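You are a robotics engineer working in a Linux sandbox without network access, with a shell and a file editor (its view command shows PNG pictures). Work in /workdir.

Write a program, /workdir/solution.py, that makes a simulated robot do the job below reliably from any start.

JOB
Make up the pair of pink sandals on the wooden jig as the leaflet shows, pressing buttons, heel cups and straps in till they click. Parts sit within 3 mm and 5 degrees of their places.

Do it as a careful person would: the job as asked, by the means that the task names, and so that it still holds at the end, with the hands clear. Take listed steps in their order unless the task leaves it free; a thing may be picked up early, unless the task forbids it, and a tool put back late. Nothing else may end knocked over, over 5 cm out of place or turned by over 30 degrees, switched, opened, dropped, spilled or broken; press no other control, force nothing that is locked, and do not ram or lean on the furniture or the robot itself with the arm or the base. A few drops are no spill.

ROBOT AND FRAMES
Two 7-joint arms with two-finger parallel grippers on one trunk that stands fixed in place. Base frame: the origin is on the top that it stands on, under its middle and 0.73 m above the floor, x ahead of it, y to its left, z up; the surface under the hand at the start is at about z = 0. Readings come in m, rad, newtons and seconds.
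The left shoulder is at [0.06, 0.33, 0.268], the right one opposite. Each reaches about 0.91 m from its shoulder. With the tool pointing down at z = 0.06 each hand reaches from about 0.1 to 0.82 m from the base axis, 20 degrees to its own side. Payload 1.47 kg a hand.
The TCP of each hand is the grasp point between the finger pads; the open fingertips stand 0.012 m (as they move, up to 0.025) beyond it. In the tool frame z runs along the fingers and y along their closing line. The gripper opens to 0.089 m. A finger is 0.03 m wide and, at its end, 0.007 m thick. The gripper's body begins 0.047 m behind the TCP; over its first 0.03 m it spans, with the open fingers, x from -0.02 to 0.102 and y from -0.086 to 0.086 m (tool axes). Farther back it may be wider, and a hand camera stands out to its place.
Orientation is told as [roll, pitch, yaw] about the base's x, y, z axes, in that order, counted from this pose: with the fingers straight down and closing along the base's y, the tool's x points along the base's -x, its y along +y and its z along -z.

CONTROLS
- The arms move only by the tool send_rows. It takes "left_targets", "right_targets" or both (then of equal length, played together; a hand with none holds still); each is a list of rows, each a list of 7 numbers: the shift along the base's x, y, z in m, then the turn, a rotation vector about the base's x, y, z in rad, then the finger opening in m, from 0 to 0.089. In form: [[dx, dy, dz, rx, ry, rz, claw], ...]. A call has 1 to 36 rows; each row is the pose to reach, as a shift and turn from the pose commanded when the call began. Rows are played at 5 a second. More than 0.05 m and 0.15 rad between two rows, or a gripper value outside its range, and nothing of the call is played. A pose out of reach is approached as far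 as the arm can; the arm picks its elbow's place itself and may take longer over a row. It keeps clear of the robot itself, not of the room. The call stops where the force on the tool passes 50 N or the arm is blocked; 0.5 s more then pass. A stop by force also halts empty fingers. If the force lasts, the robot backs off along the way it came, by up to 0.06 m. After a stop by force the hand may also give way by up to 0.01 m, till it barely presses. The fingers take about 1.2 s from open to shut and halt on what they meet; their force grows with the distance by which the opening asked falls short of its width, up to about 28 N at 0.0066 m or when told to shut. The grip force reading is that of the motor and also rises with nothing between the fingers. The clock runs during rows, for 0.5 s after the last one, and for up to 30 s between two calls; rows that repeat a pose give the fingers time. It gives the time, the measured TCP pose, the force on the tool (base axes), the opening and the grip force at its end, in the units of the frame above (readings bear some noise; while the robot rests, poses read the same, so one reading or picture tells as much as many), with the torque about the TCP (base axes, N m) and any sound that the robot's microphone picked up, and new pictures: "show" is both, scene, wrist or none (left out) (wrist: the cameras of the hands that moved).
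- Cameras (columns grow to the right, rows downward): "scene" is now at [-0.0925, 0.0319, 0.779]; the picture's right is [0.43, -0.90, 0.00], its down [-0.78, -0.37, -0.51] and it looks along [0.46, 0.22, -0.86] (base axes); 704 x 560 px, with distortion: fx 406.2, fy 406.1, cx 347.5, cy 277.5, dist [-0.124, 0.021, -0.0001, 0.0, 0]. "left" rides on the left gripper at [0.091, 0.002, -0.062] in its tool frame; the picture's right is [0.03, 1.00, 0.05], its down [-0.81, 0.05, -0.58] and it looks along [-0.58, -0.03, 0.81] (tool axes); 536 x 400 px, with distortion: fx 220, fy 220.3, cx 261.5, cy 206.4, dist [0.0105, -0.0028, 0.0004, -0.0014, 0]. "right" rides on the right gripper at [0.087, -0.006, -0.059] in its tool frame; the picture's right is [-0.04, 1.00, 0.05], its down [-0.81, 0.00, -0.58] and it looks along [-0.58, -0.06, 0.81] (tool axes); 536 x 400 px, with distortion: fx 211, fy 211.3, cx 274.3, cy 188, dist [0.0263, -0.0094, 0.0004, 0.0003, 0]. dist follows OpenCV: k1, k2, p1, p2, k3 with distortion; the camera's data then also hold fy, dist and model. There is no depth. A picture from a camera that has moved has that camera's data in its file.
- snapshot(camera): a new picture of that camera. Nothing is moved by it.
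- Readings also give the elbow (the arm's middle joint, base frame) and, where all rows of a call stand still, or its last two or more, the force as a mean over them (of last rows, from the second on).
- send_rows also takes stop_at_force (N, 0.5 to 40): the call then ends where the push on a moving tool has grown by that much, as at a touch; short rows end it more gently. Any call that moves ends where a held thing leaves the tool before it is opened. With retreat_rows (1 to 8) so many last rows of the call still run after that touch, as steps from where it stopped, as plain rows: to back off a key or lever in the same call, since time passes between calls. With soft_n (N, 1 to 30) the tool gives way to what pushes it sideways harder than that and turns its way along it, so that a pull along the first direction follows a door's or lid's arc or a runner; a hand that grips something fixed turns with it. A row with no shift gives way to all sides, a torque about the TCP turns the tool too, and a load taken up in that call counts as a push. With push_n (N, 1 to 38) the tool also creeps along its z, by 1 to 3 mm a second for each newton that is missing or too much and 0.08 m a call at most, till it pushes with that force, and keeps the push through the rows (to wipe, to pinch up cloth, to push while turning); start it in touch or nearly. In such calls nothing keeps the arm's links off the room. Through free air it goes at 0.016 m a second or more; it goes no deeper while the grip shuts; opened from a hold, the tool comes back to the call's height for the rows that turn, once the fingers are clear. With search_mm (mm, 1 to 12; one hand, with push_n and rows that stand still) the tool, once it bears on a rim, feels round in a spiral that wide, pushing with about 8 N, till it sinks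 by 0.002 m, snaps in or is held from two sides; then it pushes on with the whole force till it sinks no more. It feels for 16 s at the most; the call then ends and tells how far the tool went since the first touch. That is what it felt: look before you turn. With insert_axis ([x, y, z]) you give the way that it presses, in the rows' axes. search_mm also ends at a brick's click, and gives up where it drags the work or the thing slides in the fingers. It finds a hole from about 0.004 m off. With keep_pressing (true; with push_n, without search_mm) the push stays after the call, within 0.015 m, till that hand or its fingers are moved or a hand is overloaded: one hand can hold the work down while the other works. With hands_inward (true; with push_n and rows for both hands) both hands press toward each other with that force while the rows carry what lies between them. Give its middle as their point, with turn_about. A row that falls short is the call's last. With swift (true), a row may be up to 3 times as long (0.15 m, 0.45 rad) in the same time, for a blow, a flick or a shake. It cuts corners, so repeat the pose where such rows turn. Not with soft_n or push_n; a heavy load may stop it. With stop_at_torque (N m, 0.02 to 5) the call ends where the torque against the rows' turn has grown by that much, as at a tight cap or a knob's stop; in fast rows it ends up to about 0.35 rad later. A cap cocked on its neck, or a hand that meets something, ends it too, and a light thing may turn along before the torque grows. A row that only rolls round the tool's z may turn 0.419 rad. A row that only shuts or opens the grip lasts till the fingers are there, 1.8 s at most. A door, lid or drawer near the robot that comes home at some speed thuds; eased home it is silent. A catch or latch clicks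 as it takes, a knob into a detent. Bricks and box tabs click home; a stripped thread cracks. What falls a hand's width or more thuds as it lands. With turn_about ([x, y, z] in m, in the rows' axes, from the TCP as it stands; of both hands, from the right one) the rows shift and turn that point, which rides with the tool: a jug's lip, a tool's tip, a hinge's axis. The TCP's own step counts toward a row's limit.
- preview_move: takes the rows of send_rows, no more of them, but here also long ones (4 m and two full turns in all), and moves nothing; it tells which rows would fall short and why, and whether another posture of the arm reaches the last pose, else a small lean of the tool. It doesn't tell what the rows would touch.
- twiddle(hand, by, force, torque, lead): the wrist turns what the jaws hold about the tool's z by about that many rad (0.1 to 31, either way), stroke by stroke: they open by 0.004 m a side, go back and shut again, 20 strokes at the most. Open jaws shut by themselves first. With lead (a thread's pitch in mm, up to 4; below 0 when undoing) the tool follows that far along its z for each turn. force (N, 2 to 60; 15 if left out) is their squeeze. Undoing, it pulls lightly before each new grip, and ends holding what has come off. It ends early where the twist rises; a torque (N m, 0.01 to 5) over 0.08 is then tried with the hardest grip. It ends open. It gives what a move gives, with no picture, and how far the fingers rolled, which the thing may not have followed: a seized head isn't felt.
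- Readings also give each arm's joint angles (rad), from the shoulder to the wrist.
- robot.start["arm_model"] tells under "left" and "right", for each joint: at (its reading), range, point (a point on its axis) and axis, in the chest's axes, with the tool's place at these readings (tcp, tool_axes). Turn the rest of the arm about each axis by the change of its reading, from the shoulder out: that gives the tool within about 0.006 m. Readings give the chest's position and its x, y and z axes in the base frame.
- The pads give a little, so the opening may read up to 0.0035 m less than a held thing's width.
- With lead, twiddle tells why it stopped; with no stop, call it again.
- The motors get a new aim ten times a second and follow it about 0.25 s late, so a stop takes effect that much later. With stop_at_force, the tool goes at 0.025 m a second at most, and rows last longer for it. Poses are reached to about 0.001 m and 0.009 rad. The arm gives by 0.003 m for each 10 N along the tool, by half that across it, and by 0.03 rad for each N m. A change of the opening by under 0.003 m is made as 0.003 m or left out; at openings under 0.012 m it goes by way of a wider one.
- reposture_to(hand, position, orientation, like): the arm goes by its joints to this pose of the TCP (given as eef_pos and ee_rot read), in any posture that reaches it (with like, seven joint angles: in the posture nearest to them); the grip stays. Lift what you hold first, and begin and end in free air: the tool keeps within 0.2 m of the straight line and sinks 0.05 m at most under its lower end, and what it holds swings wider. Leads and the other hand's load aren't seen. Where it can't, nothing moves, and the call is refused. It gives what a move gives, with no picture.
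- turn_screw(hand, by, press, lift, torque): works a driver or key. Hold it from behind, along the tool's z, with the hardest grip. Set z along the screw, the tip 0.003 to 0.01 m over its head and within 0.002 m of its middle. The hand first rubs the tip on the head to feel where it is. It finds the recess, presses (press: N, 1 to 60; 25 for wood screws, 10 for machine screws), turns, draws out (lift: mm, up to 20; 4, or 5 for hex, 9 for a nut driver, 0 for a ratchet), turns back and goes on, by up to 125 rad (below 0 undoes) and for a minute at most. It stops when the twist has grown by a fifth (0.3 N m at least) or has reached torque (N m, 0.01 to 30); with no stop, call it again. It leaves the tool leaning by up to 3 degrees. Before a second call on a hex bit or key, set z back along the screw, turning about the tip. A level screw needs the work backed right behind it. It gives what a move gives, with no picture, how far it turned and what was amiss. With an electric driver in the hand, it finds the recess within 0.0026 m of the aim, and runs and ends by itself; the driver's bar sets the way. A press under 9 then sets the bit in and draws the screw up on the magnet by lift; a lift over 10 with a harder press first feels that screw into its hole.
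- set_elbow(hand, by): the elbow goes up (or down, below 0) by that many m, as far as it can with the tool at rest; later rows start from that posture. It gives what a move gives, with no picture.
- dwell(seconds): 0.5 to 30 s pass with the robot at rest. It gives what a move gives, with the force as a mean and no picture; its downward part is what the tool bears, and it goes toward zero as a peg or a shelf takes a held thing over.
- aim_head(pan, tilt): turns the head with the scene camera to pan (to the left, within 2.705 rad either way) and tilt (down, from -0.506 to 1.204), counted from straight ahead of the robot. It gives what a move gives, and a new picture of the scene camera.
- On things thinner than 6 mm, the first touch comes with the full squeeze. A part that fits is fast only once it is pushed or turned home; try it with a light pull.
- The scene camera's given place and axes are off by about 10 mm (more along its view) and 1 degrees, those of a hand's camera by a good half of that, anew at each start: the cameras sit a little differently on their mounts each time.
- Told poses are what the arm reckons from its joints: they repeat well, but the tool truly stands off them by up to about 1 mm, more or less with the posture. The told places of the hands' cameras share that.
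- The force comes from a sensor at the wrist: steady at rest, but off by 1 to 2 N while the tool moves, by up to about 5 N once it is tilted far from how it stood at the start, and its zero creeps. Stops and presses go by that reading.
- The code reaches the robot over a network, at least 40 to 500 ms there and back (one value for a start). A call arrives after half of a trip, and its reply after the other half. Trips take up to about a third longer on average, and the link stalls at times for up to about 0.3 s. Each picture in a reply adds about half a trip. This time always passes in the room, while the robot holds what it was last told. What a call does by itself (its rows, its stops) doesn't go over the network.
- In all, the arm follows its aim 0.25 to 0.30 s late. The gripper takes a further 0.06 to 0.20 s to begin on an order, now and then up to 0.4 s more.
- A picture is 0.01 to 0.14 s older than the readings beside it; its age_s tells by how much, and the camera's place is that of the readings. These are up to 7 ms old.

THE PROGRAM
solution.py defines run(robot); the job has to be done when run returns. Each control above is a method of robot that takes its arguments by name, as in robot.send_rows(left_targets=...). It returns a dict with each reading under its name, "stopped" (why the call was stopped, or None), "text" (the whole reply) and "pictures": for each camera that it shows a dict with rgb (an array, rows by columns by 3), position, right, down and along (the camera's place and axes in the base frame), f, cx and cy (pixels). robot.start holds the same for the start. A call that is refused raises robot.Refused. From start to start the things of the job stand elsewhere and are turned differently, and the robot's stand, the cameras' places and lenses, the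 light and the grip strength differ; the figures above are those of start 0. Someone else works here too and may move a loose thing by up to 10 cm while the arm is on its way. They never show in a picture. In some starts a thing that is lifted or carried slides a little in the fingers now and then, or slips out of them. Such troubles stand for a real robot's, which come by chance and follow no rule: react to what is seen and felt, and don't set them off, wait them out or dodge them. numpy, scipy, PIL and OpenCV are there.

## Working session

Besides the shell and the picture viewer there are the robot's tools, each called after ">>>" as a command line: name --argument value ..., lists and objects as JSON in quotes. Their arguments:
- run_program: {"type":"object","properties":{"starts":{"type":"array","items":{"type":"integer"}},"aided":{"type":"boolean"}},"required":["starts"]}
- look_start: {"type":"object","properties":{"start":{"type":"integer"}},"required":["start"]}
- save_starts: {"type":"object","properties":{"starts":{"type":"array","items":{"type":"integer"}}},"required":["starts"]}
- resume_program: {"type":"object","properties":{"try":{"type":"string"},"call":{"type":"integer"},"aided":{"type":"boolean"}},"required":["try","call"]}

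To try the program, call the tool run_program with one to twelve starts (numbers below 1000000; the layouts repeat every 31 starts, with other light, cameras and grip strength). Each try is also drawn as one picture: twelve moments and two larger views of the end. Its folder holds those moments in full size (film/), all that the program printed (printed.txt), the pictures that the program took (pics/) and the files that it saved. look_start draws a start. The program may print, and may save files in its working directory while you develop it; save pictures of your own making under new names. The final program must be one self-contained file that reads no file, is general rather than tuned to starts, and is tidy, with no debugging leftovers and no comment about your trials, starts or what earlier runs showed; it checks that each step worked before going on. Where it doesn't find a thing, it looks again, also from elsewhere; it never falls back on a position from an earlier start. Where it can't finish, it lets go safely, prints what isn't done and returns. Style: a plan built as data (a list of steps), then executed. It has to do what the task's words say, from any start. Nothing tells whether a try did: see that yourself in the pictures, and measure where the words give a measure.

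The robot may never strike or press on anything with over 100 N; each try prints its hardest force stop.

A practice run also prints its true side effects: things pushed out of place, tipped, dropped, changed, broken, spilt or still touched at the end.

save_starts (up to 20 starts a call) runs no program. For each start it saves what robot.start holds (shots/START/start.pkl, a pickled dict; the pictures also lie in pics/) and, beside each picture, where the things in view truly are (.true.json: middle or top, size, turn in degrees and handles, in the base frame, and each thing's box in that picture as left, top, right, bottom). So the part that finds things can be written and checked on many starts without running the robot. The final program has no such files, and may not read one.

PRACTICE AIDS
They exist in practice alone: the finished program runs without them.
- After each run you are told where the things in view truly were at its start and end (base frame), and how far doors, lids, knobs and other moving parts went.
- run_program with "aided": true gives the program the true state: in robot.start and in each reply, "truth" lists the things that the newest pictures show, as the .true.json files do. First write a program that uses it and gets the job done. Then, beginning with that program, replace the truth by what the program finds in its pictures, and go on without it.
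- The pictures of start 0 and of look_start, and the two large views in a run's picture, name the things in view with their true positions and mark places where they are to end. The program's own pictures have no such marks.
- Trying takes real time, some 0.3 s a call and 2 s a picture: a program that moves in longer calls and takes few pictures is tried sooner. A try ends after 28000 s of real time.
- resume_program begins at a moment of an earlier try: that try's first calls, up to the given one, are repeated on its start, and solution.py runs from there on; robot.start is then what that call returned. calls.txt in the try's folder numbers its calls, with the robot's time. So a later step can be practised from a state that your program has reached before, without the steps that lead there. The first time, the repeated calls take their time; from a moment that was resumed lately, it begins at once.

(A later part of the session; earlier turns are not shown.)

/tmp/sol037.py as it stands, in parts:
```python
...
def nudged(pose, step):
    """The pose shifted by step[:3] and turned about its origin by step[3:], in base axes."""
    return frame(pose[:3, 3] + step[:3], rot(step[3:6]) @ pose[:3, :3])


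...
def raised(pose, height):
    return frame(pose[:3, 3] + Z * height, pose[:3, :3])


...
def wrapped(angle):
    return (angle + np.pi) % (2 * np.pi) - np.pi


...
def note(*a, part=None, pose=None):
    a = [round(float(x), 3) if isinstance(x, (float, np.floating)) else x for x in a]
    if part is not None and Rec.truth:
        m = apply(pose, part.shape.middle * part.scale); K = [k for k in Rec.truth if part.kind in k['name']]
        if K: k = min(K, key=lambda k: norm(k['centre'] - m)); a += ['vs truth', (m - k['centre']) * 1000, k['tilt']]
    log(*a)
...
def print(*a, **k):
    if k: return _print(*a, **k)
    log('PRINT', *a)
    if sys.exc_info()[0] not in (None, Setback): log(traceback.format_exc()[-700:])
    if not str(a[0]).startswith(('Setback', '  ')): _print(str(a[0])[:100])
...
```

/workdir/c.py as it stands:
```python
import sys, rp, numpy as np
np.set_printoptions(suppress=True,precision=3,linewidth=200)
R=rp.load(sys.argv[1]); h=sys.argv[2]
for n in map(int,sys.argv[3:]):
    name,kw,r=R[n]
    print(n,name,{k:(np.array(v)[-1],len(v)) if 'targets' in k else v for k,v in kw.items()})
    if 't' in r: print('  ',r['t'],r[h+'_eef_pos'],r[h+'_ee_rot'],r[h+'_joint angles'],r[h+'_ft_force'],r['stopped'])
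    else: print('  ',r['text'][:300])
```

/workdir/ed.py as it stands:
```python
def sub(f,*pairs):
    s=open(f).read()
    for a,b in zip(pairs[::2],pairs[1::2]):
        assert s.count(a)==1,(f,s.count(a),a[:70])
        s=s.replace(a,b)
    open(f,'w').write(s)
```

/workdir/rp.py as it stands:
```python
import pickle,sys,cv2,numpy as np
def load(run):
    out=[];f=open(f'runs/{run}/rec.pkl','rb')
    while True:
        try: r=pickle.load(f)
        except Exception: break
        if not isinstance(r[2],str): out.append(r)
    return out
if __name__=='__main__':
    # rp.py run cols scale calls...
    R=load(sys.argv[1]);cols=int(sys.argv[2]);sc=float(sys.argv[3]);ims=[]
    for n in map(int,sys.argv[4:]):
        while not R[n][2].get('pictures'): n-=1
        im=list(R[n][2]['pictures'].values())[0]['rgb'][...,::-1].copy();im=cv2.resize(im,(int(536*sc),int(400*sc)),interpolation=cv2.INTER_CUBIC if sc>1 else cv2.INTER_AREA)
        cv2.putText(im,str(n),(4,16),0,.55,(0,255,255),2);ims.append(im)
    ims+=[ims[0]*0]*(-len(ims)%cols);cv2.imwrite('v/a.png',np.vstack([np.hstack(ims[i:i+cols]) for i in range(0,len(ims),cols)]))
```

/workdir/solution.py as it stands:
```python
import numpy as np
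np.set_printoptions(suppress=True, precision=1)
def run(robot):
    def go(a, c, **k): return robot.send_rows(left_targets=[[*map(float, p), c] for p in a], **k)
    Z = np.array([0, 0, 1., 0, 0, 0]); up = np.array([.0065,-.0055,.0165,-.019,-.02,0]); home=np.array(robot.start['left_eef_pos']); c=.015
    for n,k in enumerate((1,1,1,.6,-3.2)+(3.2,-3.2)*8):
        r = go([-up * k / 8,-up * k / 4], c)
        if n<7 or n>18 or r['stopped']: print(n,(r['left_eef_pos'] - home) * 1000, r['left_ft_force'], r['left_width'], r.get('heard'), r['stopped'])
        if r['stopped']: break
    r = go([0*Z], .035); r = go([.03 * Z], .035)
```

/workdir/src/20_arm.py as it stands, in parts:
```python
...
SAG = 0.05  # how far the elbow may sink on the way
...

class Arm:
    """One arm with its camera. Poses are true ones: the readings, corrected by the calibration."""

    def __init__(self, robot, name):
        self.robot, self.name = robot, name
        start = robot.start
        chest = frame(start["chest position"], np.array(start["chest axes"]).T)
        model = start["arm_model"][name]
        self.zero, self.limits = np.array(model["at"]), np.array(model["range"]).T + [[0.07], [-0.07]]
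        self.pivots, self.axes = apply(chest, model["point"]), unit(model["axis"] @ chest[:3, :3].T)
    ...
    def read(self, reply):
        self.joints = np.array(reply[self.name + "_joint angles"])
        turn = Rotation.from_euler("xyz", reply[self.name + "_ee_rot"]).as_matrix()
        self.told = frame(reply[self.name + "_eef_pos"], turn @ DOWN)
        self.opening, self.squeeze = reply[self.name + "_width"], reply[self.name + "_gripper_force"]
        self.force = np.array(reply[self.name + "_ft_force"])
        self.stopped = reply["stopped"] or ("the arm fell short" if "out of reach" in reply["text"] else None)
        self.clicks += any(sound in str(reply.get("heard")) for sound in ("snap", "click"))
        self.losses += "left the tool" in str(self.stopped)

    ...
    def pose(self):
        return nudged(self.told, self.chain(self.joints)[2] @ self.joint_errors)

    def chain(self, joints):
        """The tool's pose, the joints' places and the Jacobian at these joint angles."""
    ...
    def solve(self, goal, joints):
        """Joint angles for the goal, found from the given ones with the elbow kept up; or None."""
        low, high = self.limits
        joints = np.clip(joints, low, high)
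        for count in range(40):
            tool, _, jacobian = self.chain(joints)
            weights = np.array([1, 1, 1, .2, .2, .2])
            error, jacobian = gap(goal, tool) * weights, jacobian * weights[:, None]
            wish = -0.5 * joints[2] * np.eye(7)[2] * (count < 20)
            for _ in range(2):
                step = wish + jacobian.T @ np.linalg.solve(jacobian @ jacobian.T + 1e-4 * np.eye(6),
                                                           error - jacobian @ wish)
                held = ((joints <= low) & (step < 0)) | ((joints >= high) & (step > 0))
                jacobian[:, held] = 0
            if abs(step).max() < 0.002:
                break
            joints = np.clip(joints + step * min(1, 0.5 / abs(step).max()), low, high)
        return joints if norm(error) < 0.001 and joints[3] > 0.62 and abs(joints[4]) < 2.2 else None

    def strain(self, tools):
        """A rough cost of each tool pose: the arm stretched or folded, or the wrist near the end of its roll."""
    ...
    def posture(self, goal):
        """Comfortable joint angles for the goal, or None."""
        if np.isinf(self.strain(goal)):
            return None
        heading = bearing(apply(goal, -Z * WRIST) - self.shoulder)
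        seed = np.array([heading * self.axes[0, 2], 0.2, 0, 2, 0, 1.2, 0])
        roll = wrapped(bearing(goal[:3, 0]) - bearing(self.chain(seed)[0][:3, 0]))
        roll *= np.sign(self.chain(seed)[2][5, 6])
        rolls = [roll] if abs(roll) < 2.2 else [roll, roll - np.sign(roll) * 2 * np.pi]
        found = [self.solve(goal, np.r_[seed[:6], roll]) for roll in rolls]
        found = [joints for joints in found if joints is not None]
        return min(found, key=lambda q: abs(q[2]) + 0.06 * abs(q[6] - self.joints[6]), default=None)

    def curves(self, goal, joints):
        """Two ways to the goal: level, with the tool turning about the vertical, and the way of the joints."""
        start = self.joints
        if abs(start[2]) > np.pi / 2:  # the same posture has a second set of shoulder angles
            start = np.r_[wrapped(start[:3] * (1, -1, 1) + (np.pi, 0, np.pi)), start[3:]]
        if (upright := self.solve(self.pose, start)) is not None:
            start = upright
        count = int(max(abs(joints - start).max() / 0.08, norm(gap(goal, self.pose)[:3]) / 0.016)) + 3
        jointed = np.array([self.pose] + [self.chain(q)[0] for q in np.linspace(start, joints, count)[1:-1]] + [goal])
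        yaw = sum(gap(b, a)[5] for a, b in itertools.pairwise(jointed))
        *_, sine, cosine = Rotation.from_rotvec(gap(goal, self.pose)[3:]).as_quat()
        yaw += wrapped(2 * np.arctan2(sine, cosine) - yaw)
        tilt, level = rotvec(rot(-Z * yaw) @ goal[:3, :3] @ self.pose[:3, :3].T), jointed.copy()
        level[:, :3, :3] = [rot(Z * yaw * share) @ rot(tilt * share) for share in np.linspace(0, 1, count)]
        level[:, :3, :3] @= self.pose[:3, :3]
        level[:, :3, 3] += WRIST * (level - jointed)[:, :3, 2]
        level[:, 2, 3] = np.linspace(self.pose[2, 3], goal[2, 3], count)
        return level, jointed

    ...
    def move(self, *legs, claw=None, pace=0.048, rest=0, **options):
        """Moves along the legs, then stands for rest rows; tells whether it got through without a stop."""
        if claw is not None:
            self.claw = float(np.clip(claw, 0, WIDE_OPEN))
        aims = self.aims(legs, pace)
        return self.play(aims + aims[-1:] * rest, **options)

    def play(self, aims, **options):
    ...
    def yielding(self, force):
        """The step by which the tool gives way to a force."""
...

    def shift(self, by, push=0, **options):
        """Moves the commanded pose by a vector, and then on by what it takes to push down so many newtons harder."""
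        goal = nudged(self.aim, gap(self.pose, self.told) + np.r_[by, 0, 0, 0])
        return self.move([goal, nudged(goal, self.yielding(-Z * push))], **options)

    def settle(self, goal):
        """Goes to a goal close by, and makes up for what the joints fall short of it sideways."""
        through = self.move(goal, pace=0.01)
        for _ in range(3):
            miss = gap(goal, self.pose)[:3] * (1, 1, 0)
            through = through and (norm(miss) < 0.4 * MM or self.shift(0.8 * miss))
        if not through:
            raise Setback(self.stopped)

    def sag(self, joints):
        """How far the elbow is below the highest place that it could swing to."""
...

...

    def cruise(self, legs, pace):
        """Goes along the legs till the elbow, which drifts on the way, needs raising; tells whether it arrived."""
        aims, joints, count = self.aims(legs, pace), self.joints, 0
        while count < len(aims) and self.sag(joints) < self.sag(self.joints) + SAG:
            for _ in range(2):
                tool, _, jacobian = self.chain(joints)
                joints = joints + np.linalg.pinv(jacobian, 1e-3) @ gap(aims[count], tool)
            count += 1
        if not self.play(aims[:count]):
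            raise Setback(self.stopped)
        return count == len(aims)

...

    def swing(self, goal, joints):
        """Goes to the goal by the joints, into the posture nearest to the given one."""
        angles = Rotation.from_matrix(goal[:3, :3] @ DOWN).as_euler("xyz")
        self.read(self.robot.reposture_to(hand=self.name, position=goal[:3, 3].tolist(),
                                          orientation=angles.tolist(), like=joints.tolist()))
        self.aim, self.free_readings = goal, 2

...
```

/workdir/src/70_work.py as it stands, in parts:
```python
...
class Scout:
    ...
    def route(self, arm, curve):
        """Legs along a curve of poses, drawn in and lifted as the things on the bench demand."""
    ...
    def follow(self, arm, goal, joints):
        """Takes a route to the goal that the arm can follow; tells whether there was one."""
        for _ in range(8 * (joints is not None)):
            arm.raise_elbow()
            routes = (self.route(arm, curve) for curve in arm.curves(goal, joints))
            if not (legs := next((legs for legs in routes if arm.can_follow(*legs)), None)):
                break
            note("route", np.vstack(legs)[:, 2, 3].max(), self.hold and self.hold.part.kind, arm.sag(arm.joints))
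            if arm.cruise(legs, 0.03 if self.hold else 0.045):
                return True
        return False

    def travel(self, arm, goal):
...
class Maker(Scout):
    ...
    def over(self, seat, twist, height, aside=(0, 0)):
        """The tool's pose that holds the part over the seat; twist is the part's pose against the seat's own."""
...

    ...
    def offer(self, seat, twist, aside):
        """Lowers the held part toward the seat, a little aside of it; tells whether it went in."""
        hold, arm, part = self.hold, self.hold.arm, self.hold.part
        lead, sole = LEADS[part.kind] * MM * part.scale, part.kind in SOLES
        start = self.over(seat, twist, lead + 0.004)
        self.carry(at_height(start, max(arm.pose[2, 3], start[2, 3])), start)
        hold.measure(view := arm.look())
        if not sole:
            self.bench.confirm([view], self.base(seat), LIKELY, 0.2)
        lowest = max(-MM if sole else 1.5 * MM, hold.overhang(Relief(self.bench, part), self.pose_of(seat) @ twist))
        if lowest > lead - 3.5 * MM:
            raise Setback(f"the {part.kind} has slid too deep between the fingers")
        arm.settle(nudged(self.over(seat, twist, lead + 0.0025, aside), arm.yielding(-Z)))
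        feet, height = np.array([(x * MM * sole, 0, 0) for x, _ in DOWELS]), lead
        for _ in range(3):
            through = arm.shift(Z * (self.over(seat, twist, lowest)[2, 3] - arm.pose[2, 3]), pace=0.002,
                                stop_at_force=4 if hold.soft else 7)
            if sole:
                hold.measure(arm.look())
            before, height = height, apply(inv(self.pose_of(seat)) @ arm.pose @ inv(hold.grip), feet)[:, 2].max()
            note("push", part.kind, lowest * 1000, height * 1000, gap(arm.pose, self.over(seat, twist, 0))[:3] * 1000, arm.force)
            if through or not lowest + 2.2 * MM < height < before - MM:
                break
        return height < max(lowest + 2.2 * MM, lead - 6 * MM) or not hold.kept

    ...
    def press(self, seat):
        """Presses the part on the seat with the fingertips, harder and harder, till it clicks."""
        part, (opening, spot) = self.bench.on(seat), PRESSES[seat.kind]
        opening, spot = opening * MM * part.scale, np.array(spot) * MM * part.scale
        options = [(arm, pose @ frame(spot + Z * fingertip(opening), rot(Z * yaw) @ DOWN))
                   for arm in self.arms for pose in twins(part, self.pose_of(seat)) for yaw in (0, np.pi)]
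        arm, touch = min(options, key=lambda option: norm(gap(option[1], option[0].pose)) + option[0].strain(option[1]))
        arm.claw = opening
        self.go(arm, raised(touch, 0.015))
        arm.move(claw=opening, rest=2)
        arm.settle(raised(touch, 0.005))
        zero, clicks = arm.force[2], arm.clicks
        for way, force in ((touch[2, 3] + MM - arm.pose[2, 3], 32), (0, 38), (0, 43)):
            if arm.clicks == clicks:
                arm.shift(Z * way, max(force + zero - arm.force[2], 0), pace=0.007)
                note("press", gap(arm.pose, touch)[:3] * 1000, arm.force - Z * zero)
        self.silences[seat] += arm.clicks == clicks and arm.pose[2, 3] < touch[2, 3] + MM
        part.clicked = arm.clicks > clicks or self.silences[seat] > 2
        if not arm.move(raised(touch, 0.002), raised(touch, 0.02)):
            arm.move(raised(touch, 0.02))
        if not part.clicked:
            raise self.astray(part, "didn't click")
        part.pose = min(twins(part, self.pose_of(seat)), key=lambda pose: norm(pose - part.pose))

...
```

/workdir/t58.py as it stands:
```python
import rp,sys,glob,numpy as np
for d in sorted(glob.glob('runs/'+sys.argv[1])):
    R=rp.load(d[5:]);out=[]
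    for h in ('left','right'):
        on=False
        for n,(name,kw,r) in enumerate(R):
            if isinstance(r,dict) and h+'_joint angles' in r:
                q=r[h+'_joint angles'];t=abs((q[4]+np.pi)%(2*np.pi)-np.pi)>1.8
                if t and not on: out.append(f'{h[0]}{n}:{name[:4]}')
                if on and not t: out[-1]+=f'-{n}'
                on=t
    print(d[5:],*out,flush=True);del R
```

```bash
cd /workdir && python c.py 037_start145 right $(seq 670 682) 754 756 758 | grep -v "snapshot\|taken" | cut -c1-200 | tail -26; python c.py 036_start111 left 644 645 646 647 | cut -c1-200;  python c.py 036_start112 left 694 695 696 697 | cut -c1-200; python c.py 037_start144 left 938 939 940 941 | cut -c1-200; python - <<'E'
import pickle
s=pickle.load(open('shots/0/start.pkl','rb'));print(s['arm_model']['left']['range'])
E
```

```text
670 preview_move {'right_targets': (array([-0.179,  0.212,  0.   , -0.004, -0.026, -2.924,  0.035]), 21)}
   every row is in reach
671 send_rows {'right_targets': (array([-0.179,  0.212,  0.   , -0.004, -0.026, -2.924,  0.035]), 23)}
   919.5 [0.3414, -0.0427, 0.0657] [0.003, 0.01, 2.098] [-0.093, 0.12, 0.878, 2.48, -0.18, 0.597, 1.976] [0.1, -0.4, 0.6] None
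673 send_rows {'right_targets': (array([ 0.   , -0.   , -0.028, -0.   , -0.001, -0.005,  0.035]), 2)}
   920.9 [0.3417, -0.0432, 0.0371] [0.003, 0.011, 2.095] [-0.03, 0.227, 0.794, 2.484, -0.344, 0.529, 2.098] [0.3, -0.4, 0.6] None
674 send_rows {'right_targets': (array([-0.   ,  0.   , -0.009,  0.001, -0.   , -0.001,  0.035]), 6), 'stop_at_force': 3}
   922.9 [0.342, -0.0429, 0.0306] [0.003, 0.009, 2.091] [-0.01, 0.251, 0.768, 2.48, -0.377, 0.513, 2.126] [0.0, -0.5, 1.4] stopped in row 6 (right hand): the force on the tool changed by as much as wa
675 send_rows {'right_targets': (array([ 0.   ,  0.   ,  0.001,  0.   , -0.001, -0.   ,  0.035]), 1)}
   923.8 [0.3419, -0.0428, 0.0316] [0.003, 0.009, 2.089] [-0.012, 0.248, 0.771, 2.48, -0.372, 0.517, 2.122] [0.1, -0.2, 0.6] None
676 send_rows {'right_targets': (array([0.   , 0.   , 0.   , 0.   , 0.   , 0.   , 0.053]), 1)}
   925.1 [0.3422, -0.0427, 0.0316] [0.0, 0.009, 2.089] [-0.01, 0.246, 0.768, 2.482, -0.374, 0.511, 2.126] [0.1, -0.2, 0.7] None
677 send_rows {'right_targets': (array([ 0.   ,  0.   ,  0.05 ,  0.001, -0.001,  0.   ,  0.053]), 7)}
   927.1 [0.342, -0.0434, 0.081] [0.0, 0.011, 2.089] [-0.093, 0.054, 0.887, 2.477, -0.087, 0.634, 1.915] [0.2, -0.2, 0.6] None
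679 preview_move {'right_targets': (array([ 0.009, -0.015, -0.004,  0.775, -1.352,  2.731,  0.073]), 23)}
   every row is in reach
680 send_rows {'right_targets': (array([ 0.009, -0.015, -0.004,  0.775, -1.352,  2.731,  0.073]), 23)}
   938.9 [0.3518, -0.0579, 0.0771] [-0.004, 1.042, -1.049] [0.003, 0.827, 0.183, 1.936, -2.211, -1.119, 0.457] [0.0, 0.0, 0.0] None
682 preview_move {'right_targets': (array([-0.001, -0.   , -0.06 ,  0.002, -0.001,  0.   ,  0.073]), 2)}
   every row is in reach
754 send_rows {'left_targets': (array([-0.027,  0.606,  0.251, -0.002,  0.016,  1.681,  0.014]), 18)}
   1049.3 [0.3152, -0.585, 0.3202] [0.0, -0.005, -2.107] [0.342, 0.459, -1.56, 1.67, -2.683, -1.473, 0.843] [0.3, -0.2, 0.6] None
756 send_rows {'right_targets': (array([ 0.038,  0.526, -0.243,  1.119,  0.31 ,  1.451,  0.087]), 17)}
   1053.5 [0.505, -0.2311, 0.1693] [0.003, 0.658, -1.086] [0.22, 0.859, -0.524, 1.312, -2.278, -1.602, 0.628] [0.5, -0.3, 0.4] stopped in row 13 (right hand): the arm was blocked (forearm on something
758 send_rows {'right_targets': (array([-0.191, -0.354,  0.151, -0.686,  0.014, -0.965,  0.087]), 11)}
   1061.3 [0.3134, -0.5854, 0.3198] [0.005, 0.005, -2.093] [0.239, 0.255, -1.258, 1.656, -2.889, -1.407, 1.042] [0.2, -0.2, 0.8] None
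644 preview_move {'right_targets': (array([ 0.002, -0.653,  0.203, -0.003, -0.004, -1.791,  0.036]), 17)}
   every row is in reach
645 send_rows {'right_targets': (array([ 0.002, -0.653,  0.203, -0.003, -0.004, -1.791,  0.036]), 18)}
   842.6 [0.314, 0.5841, 0.3199] [0.004, 0.007, -1.696] [-0.459, -0.429, -0.262, 2.18, -0.112, 1.374, 0.768] [-0.1, -0.3, 0.2] None
646 preview_move {'left_targets': (array([ 0.256, -0.067, -0.243,  0.902, -0.649, -0.906,  0.078]), 11)}
   every row is in reach
647 send_rows {'left_targets': (array([ 0.256, -0.067, -0.243,  0.902, -0.649, -0.906,  0.078]), 11)}
   846.9 [0.5703, 0.5174, 0.078] [-0.002, 1.075, -2.705] [-0.572, 0.312, 0.234, 2.37, -2.946, 0.62, 2.962] [-0.1, -0.4, 0.2] None
694 send_rows {'left_targets': (array([0.   , 0.   , 0.05 , 0.   , 0.   , 0.   , 0.068]), 6)}
   1132.1 [0.3849, 0.2223, 0.0691] [0.0, 0.0, -1.571] [0.337, -0.113, -0.017, 2.697, -0.003, 0.56, 1.894] [-0.8, 0.0, 0.2] None
695 snapshot {'camera': 'left'}
   taken
696 preview_move {'left_targets': (array([ 0.   ,  0.022,  0.012, -0.001, -1.571, -2.723,  0.088]), 23)}
   every row is in reach
697 send_rows {'left_targets': (array([ 0.   ,  0.022,  0.012, -0.001, -1.571, -2.723,  0.088]), 23)}
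   1142.9 [0.3854, 0.244, 0.0814] [-0.019, 1.049, 1.557] [-0.257, 0.71, -0.206, 2.244, -2.019, -1.253, 0.126] [2.0, -0.8, 1.3] None
938 send_rows {'right_targets': (array([-0.01 , -0.209,  0.174,  0.102, -0.108, -0.616,  0.089]), 7)}
   1437.7 [0.315, 0.5841, 0.3204] [-0.002, -0.005, 1.66] [-2.934, 0.609, 2.402, 2.155, -0.401, 1.466, -1.874] [0.3, -1.5, -0.1] None
939 set_elbow {'hand': 'left', 'by': 0.02839287222556422}
   1438.9 [0.3151, 0.584, 0.3204] [-0.002, -0.005, 1.66] [-3.0, 0.578, 2.442, 2.159, -0.367, 1.449, -1.909] [0.4, -1.4, 0.2] None
940 preview_move {'left_targets': (array([-0.03 , -0.983, -0.243, -1.005, -0.112,  0.025,  0.089]), 25)}
   every row is in reach
941 send_rows {'left_targets': (array([-0.03 , -0.983, -0.243, -1.005, -0.112,  0.025,  0.089]), 27)}
   1446.5 [0.2843, -0.3984, 0.0784] [-0.018, 1.007, 1.676] [-1.461, -0.955, 2.618, 1.443, 2.286, 0.384, -2.012] [0.1, -1.6, 0.9] None
[[-3.05433, 3.05433], [-2.02458, 2.05949], [-3.05433, 3.05433], [-0.05236, 3.15905], [-3.05433, 3.05433], [-1.65806, 3.10669], [-3.05433, 3.05433]]
```

```bash
cd /workdir; cat > t59.py <<'E'
import rp,sys,glob,numpy as np,pickle
np.set_printoptions(suppress=True,precision=2,linewidth=200)
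A=[]
for d in sorted(glob.glob('runs/03[24567]_*')+glob.glob('runs/024_*')):
    R=rp.load(d[5:])
    for n,(name,kw,r) in enumerate(R):
        if name=='send_rows' and kw.get('stop_at_force') in (6,3) and isinstance(r,dict):
            h='left' if 'left_targets' in kw else 'right';q=r[h+'_joint angles'];e=r[h+'_ee_rot']
            A.append((d[5:],n,q[4],q[5],np.degrees(np.arccos(np.cos(e[0])*np.cos(e[1])))))
    del R
pickle.dump(A,open('/tmp/A.pkl','wb'))
print(len(A),sum(a[4]>40 for a in A))
for a in A:
    if a[3]<.3 or abs(a[2])>1.7: print(a[0],a[1],np.array(a[2:]),end=' | ')
E
python t59.py
```

```text
932 94
024_start120 504 [ 0.15 -0.7  44.86] | 024_start93 632 [ 1.81  0.48 59.82] | 024_start93 642 [ 1.08  0.23 30.08] | 024_start94 782 [ 1.71  0.36 29.68] | 024_start95 509 [-0.44  0.25 15.3 ] | 024_start97 323 [ 0.39  0.16 29.22] | 024_start97 634 [ 0.92  0.14 29.28] | 024_start97 807 [ 0.93  0.1  29.22] | 024_start99 452 [-2.3   1.11 60.91] | 024_start99 571 [ 1.65  0.23 29.4 ] | 024_start99 813 [ 1.96  0.95 59.53] | 024_start99 891 [ 1.93  0.62 59.53] | 024_start99 969 [-0.82 -0.38 59.07] | 032_start104 252 [-0.    0.29  4.19] | 032_start104 458 [ 1.76  0.39 29.91] | 034_start106 474 [ 0.65  0.13 15.13] | 034_start106 589 [ 0.06  0.07 60.28] | 034_start108 404 [-1.93  1.18 29.68] | 035_start138 982 [-1.36  0.28 29.51] | 035_start141 374 [ 0.65 -0.1  29.91] | 035_start141 731 [ 1.68  0.29 60.8 ] | 035_start141 741 [-1.06  0.23 29.97] | 036_start111 456 [ 0.17  0.2  30.14] | 036_start111 652 [-2.95  0.78 61.08] | 036_start112 576 [-0.33  0.15 29.51] | 036_start112 702 [-1.97 -1.21 60.1 ] | 036_start112 712 [-2.72 -1.19 29.22] | 036_start114 323 [-0.57 -0.94 44.98] | 036_start115 857 [-1.67  0.28 27.79] | 036_start116 607 [-0.95  0.17 29.91] | 036_start116 682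 [-0.93  0.19 30.2 ] | 037_start121 434 [-1.71  0.79 29.51] | 037_start121 579 [ 0.69  0.23 15.81] | 037_start121 846 [-0.2   0.27 12.89] | 037_start122 622 [-0.27  0.21 14.78] | 037_start122 701 [-1.05  0.03 30.09] | 037_start144 436 [ 0.53  0.1  18.22] | 037_start144 490 [ 0.26  0.07 18.51] | 037_start144 501 [ 0.3   0.07 18.22] | 037_start144 774 [-0.73  0.24 60.1 ] | 037_start144 878 [ 0.24  0.06 29.62] | 037_start144 946 [ 2.45  0.43 57.7 ] | 037_start145 298 [-2.88 -0.78 45.21] | 037_start145 314 [-2.51 -0.9  44.92] | 037_start145 326 [-2.69 -0.95 45.67] | 037_start145 338 [-2.69 -0.95 46.01] | 037_start145 350 [-2.69 -0.94 45.38] | 037_start145 360 [-2.79 -1.26 45.49] | 037_start145 439 [-2.67 -0.87  0.59] | 037_start145 685 [-2.2  -1.07 60.16] | 037_start145 695 [-2.69 -0.66 29.16] | 037_start145 847 [-2.14 -0.97  0.57] | 037_start145 860 [-2.23 -0.9   1.04] | 037_start145 872 [-2.31 -0.88  0.24] | 037_start145 885 [-2.26 -0.89  1.13] | 037_start145 897 [-2.31 -0.88  0.29] | 037_start145 910 [-2.22 -0.93  0.42] | 037_start145 922 [-2.28 -0.91  0.46] | 037_start145 935 [-2.23 -0.93  0.6 ] | 037_start145 947 [-2.29 -0.89  0.54] | 037_start145 960 [-2.24 -0.91  0.7 ] | 037_start145 972 [-2.3  -0.89  0.53] | 037_start145 985 [-2.25 -0.91  1.31] | 037_start145 997 [-2.3  -0.89  0.42] | 037_start145 1010 [-2.25 -0.91  0.42] | 037_start145 1022 [-2.32 -0.89  0.49] | 037_start145 1035 [-2.27 -0.91  1.09] | 037_start145 1047 [-2.29 -0.91  0.9 ] | 037_start145 1060 [-2.25 -0.93  1.28] | 037_start145 1072 [-2.29 -0.91  1.02] | 037_start145 1085 [-2.25 -0.94  1.15] | 
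```

```bash
cd /workdir && python - <<'E'
from ed import sub
sub('src/20_arm.py','''class Arm:
''','''def flipped(joints):
    """Whether the wrist is turned over, so that it bulges out beyond the hand."""
    return joints[5] < 0 and abs(joints[4]) > np.pi / 2


def plain(joints):
    """Of the two sets of shoulder angles for one posture, that with the upper arm less rolled."""
    other = np.r_[wrapped(joints[:3] * (1, -1, 1) + (np.pi, 0, np.pi)), joints[3:]]
    return other if abs(joints[2]) > np.pi / 2 else joints


class Arm:
''',
'''        joints = np.clip(joints, low, high)
        for count''','''        joints = np.clip(plain(joints), low, high)
        for count''',
''' and joints[3] > 0.62 and abs(joints[4]) < 2.2 else None''',''' else None''',
'''        found = [joints for joints in found if joints is not None]
''','''        found = [q for q in found if q is not None and q[3] > 0.62 and abs(q[4]) < 2.2 and not flipped(q)]
''',
'''        start = self.joints
        if abs(start[2]) > np.pi / 2:  # the same posture has a second set of shoulder angles
            start = np.r_[wrapped(start[:3] * (1, -1, 1) + (np.pi, 0, np.pi)), start[3:]]
        if (upright := self.solve(self.pose, start)) is not None:
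            start = upright
''','''        if (start := self.solve(self.pose, self.joints)) is None:
            start = plain(self.joints)
''',
'''    def cruise(self, legs, pace):
        """Goes along the legs till the elbow, which drifts on the way, needs raising; tells whether it arrived."""
        aims, joints, count = self.aims(legs, pace), self.joints, 0
        while count < len(aims) and self.sag(joints) < self.sag(self.joints) + SAG:
            for _ in range(2):
                tool, _, jacobian = self.chain(joints)
                joints = joints + np.linalg.pinv(jacobian, 1e-3) @ gap(aims[count], tool)
            count += 1
        if not self.play(aims[:count]):
''','''    def course(self, aims):
        """The postures in which the arm will come to the aims, one after the other."""
        joints, postures = self.joints, []
        for aim in aims:
            for _ in range(2):
                tool, _, jacobian = self.chain(joints)
                joints = joints + np.linalg.pinv(jacobian, 1e-3) @ gap(aim, tool)
            postures.append(joints)
        return postures

    def cruise(self, legs, pace):
        """Goes along the legs till the elbow, which drifts on the way, needs raising; tells whether it arrived."""
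        aims, limit = self.aims(legs, pace), self.sag(self.joints) + SAG
        count = next((k for k, joints in enumerate(self.course(aims), 1) if self.sag(joints) > limit), len(aims))
        if not self.play(aims[:count]):
''',
'''    def swing(self, goal''','''    def would_flip(self, legs):
        return flipped(self.course(self.aims(legs, 0.048))[-1])

    def swing(self, goal''',
'''    def shift(self, by, push=0, **options):
        """Moves the commanded pose by a vector, and then on by what it takes to push down so many newtons harder."""
        goal = nudged(self.aim, gap(self.pose, self.told) + np.r_[by, 0, 0, 0])
        return self.move([goal, nudged(goal, self.yielding(-Z * push))], **options)
''','''    def shifted(self, by, push=0):
        """A leg that moves the commanded pose by a vector, and then on so as to push down so many newtons harder."""
        goal = nudged(self.aim, gap(self.pose, self.told) + np.r_[by, 0, 0, 0])
        return [goal, nudged(goal, self.yielding(-Z * push))]

    def dab(self, leg):
        """Goes along the leg and, after a moment, straight back."""
        aims = self.aims([leg], 0.012)
        self.play([*aims, aims[-1], self.aim])
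''',
'self.shift(0.8 * miss))','self.move(self.shifted(0.8 * miss)))')
sub('src/70_work.py','''            routes = (self.route(arm, curve) for curve in arm.curves(goal, joints))
''','''            routes = (self.route(arm, curve) for curve in arm.curves(goal, joints))
            routes = (legs for legs in routes if flipped(joints) or not arm.would_flip(legs))
''','''0.045):
                return True
''','''0.045):
                return flipped(joints) or not flipped(arm.joints)
''',
'''            through = arm.shift(Z * (self.over(seat, twist, lowest)[2, 3] - arm.pose[2, 3]), pace=0.002,
                                stop_at_force=4 if hold.soft else 7)
''','''            way = self.over(seat, twist, lowest)[2, 3] - arm.pose[2, 3]
            through = arm.move(arm.shifted(Z * way), pace=0.002, stop_at_force=4 if hold.soft else 7)
''',
'''        arm, touch = min(options, key=lambda option: norm(gap(option[1], option[0].pose)) + option[0].strain(option[1]))
''','''        options.sort(key=lambda option: norm(gap(option[1], option[0].pose)) + option[0].strain(option[1]))
        for arm, touch in options:
            if all(arm.posture(raised(touch, height)) is not None for height in (0.015, -0.015)):
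                break
''',
'''        zero, clicks = arm.force[2], arm.clicks
        for way, force in ((touch[2, 3] + MM - arm.pose[2, 3], 32), (0, 38), (0, 43)):
            if arm.clicks == clicks:
                arm.shift(Z * way, max(force + zero - arm.force[2], 0), pace=0.007)
''','''        zero, clicks = arm.force[2], arm.clicks
        arm.dab(arm.shifted(Z * (touch[2, 3] + MM - arm.pose[2, 3]), 34))
        note("dab", arm.clicks - clicks)
        for force in (32, 38, 43):
            if arm.clicks == clicks:
                way = min(touch[2, 3] + MM - arm.pose[2, 3], 0) * (arm.force[2] - zero < 5)
                arm.move(arm.shifted(Z * way, max(force + zero - arm.force[2], 0)), pace=0.007)
''')
E
grep -n "\.shift(" src/*; python lg.py 037_start119 376 383 | cut -c1-150; python c.py 037_start119 left 377 380 | cut -c1-200
```

```text
377 push button 1.5 1.834 [0.08 0.24 1.83] [-0.1 -0.2 0.4]
381 confirm button 0.922 33 [-0.17 -0.27 0.26 -1.77 8. 0.] vs truth [-0.2 0.16 0.91] 0
381 seated 2.27 [-0.28 -0.03 2.1 -1.48 14.35 -1.2]
381 ===== press the button of the right sandal
381 PRINT Setback: a pose is beyond the left arm's reach
381 ===== press the button of the right sandal
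381 PRINT Setback: a pose is beyond the left arm's reach
381 ===== press the button of the right sandal
381 PRINT Setback: a pose is beyond the left arm's reach
381 ===== press the button of the right sandal
381 PRINT Setback: a pose is beyond the left arm's reach
381 ===== press the button of the right sandal
381 PRINT Setback: a pose is beyond the left arm's reach
381 ===== press the button of the right sandal
381 PRINT Setback: a pose is beyond the left arm's reach
381 ===== press the button of the right sandal
381 PRINT Setback: a pose is beyond the left arm's reach
381 ===== press the button of the right sandal
381 PRINT Setback: a pose is beyond the left arm's reach
381 ===== press the button of the right sandal
381 PRINT Setback: a pose is beyond the left arm's reach
381 ===== press the button of the right sandal
381 PRINT Setback: a pose is beyond the left arm's reach
382 route 0.32 None 0.0
377 send_rows {'left_targets': (array([ 0.   ,  0.   , -0.007, -0.   ,  0.   , -0.   ,  0.016]), 4), 'stop_at_force': 7}
   565.5 [0.2774, 0.4106, 0.0753] [0.002, -0.257, -2.894] [-0.38, -0.332, 0.045, 2.834, -0.009, 0.894, -0.086] [-0.1, -0.2, 0.4] None
380 send_rows {'left_targets': (array([0.   , 0.   , 0.05 , 0.   , 0.   , 0.   , 0.034]), 7)}
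   570.1 [0.2774, 0.4104, 0.1254] [0.002, -0.255, -2.894] [-0.405, -0.476, 0.07, 2.772, 0.01, 1.1, -0.105] [-0.1, -0.3, -0.1] None
```

```bash
cd /workdir && wc -l src/* && cat build.py && cat dev/full.py
```

```text
    82 src/00_head.py
    69 src/10_mesh.py
   136 src/11_shapes.py
   268 src/20_arm.py
   175 src/25_view.py
   127 src/30_fit.py
   277 src/40_find.py
   142 src/50_bench.py
   218 src/60_plan.py
   460 src/70_work.py
    50 src/90_run.py
  2004 total
import glob,sys
# build.py [-n MAXPREFIX] [dev files...]
a=sys.argv[1:]; top='99'
if a[:1]==['-n']: top=a[1]; a=a[2:]
s=''.join(open(f).read() for f in sorted(glob.glob('src/*.py')) if f[4:6]<=top).rstrip('\n')+'\n'
for f in a: s+='\n\n'+open(f).read()
open('solution.py','w').write(s); compile(s,'solution.py','exec'); print(s.count('\n'),'lines')
import dis,builtins,types
def walk(c):
    yield c
    for k in c.co_consts:
        if isinstance(k,types.CodeType): yield from walk(k)
code=compile(s,'solution.py','exec'); g={'__name__':'x'}; exec(code,g)
miss={i.argval for c in walk(code) for i in dis.get_instructions(c) if i.opname=='LOAD_GLOBAL' and i.argval not in g and not hasattr(builtins,i.argval)}
print('UNDEFINED',miss) if miss else print('names ok', 'run' in g)
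import sys
def note(*a, part=None, pose=None):
    a = [round(float(x), 3) if isinstance(x, (float, np.floating)) else x for x in a]
    if part is not None and Rec.truth:
        m = apply(pose, part.shape.middle * part.scale); K = [k for k in Rec.truth if part.kind in k['name']]
        if K: k = min(K, key=lambda k: norm(k['centre'] - m)); a += ['vs truth', (m - k['centre']) * 1000, k['tilt']]
    log(*a)
_print, _run = print, run
def print(*a, **k):
    if k: return _print(*a, **k)
    log('PRINT', *a)
    if sys.exc_info()[0] not in (None, Setback): log(traceback.format_exc()[-700:])
    if not str(a[0]).startswith(('Setback', '  ')): _print(str(a[0])[:100])
def run(robot):
    t = time.time()
    try: _run(Rec(robot))
    except Exception: log(traceback.format_exc()); raise
    finally: log('real', time.time() - t, 'cpu', time.process_time())
```

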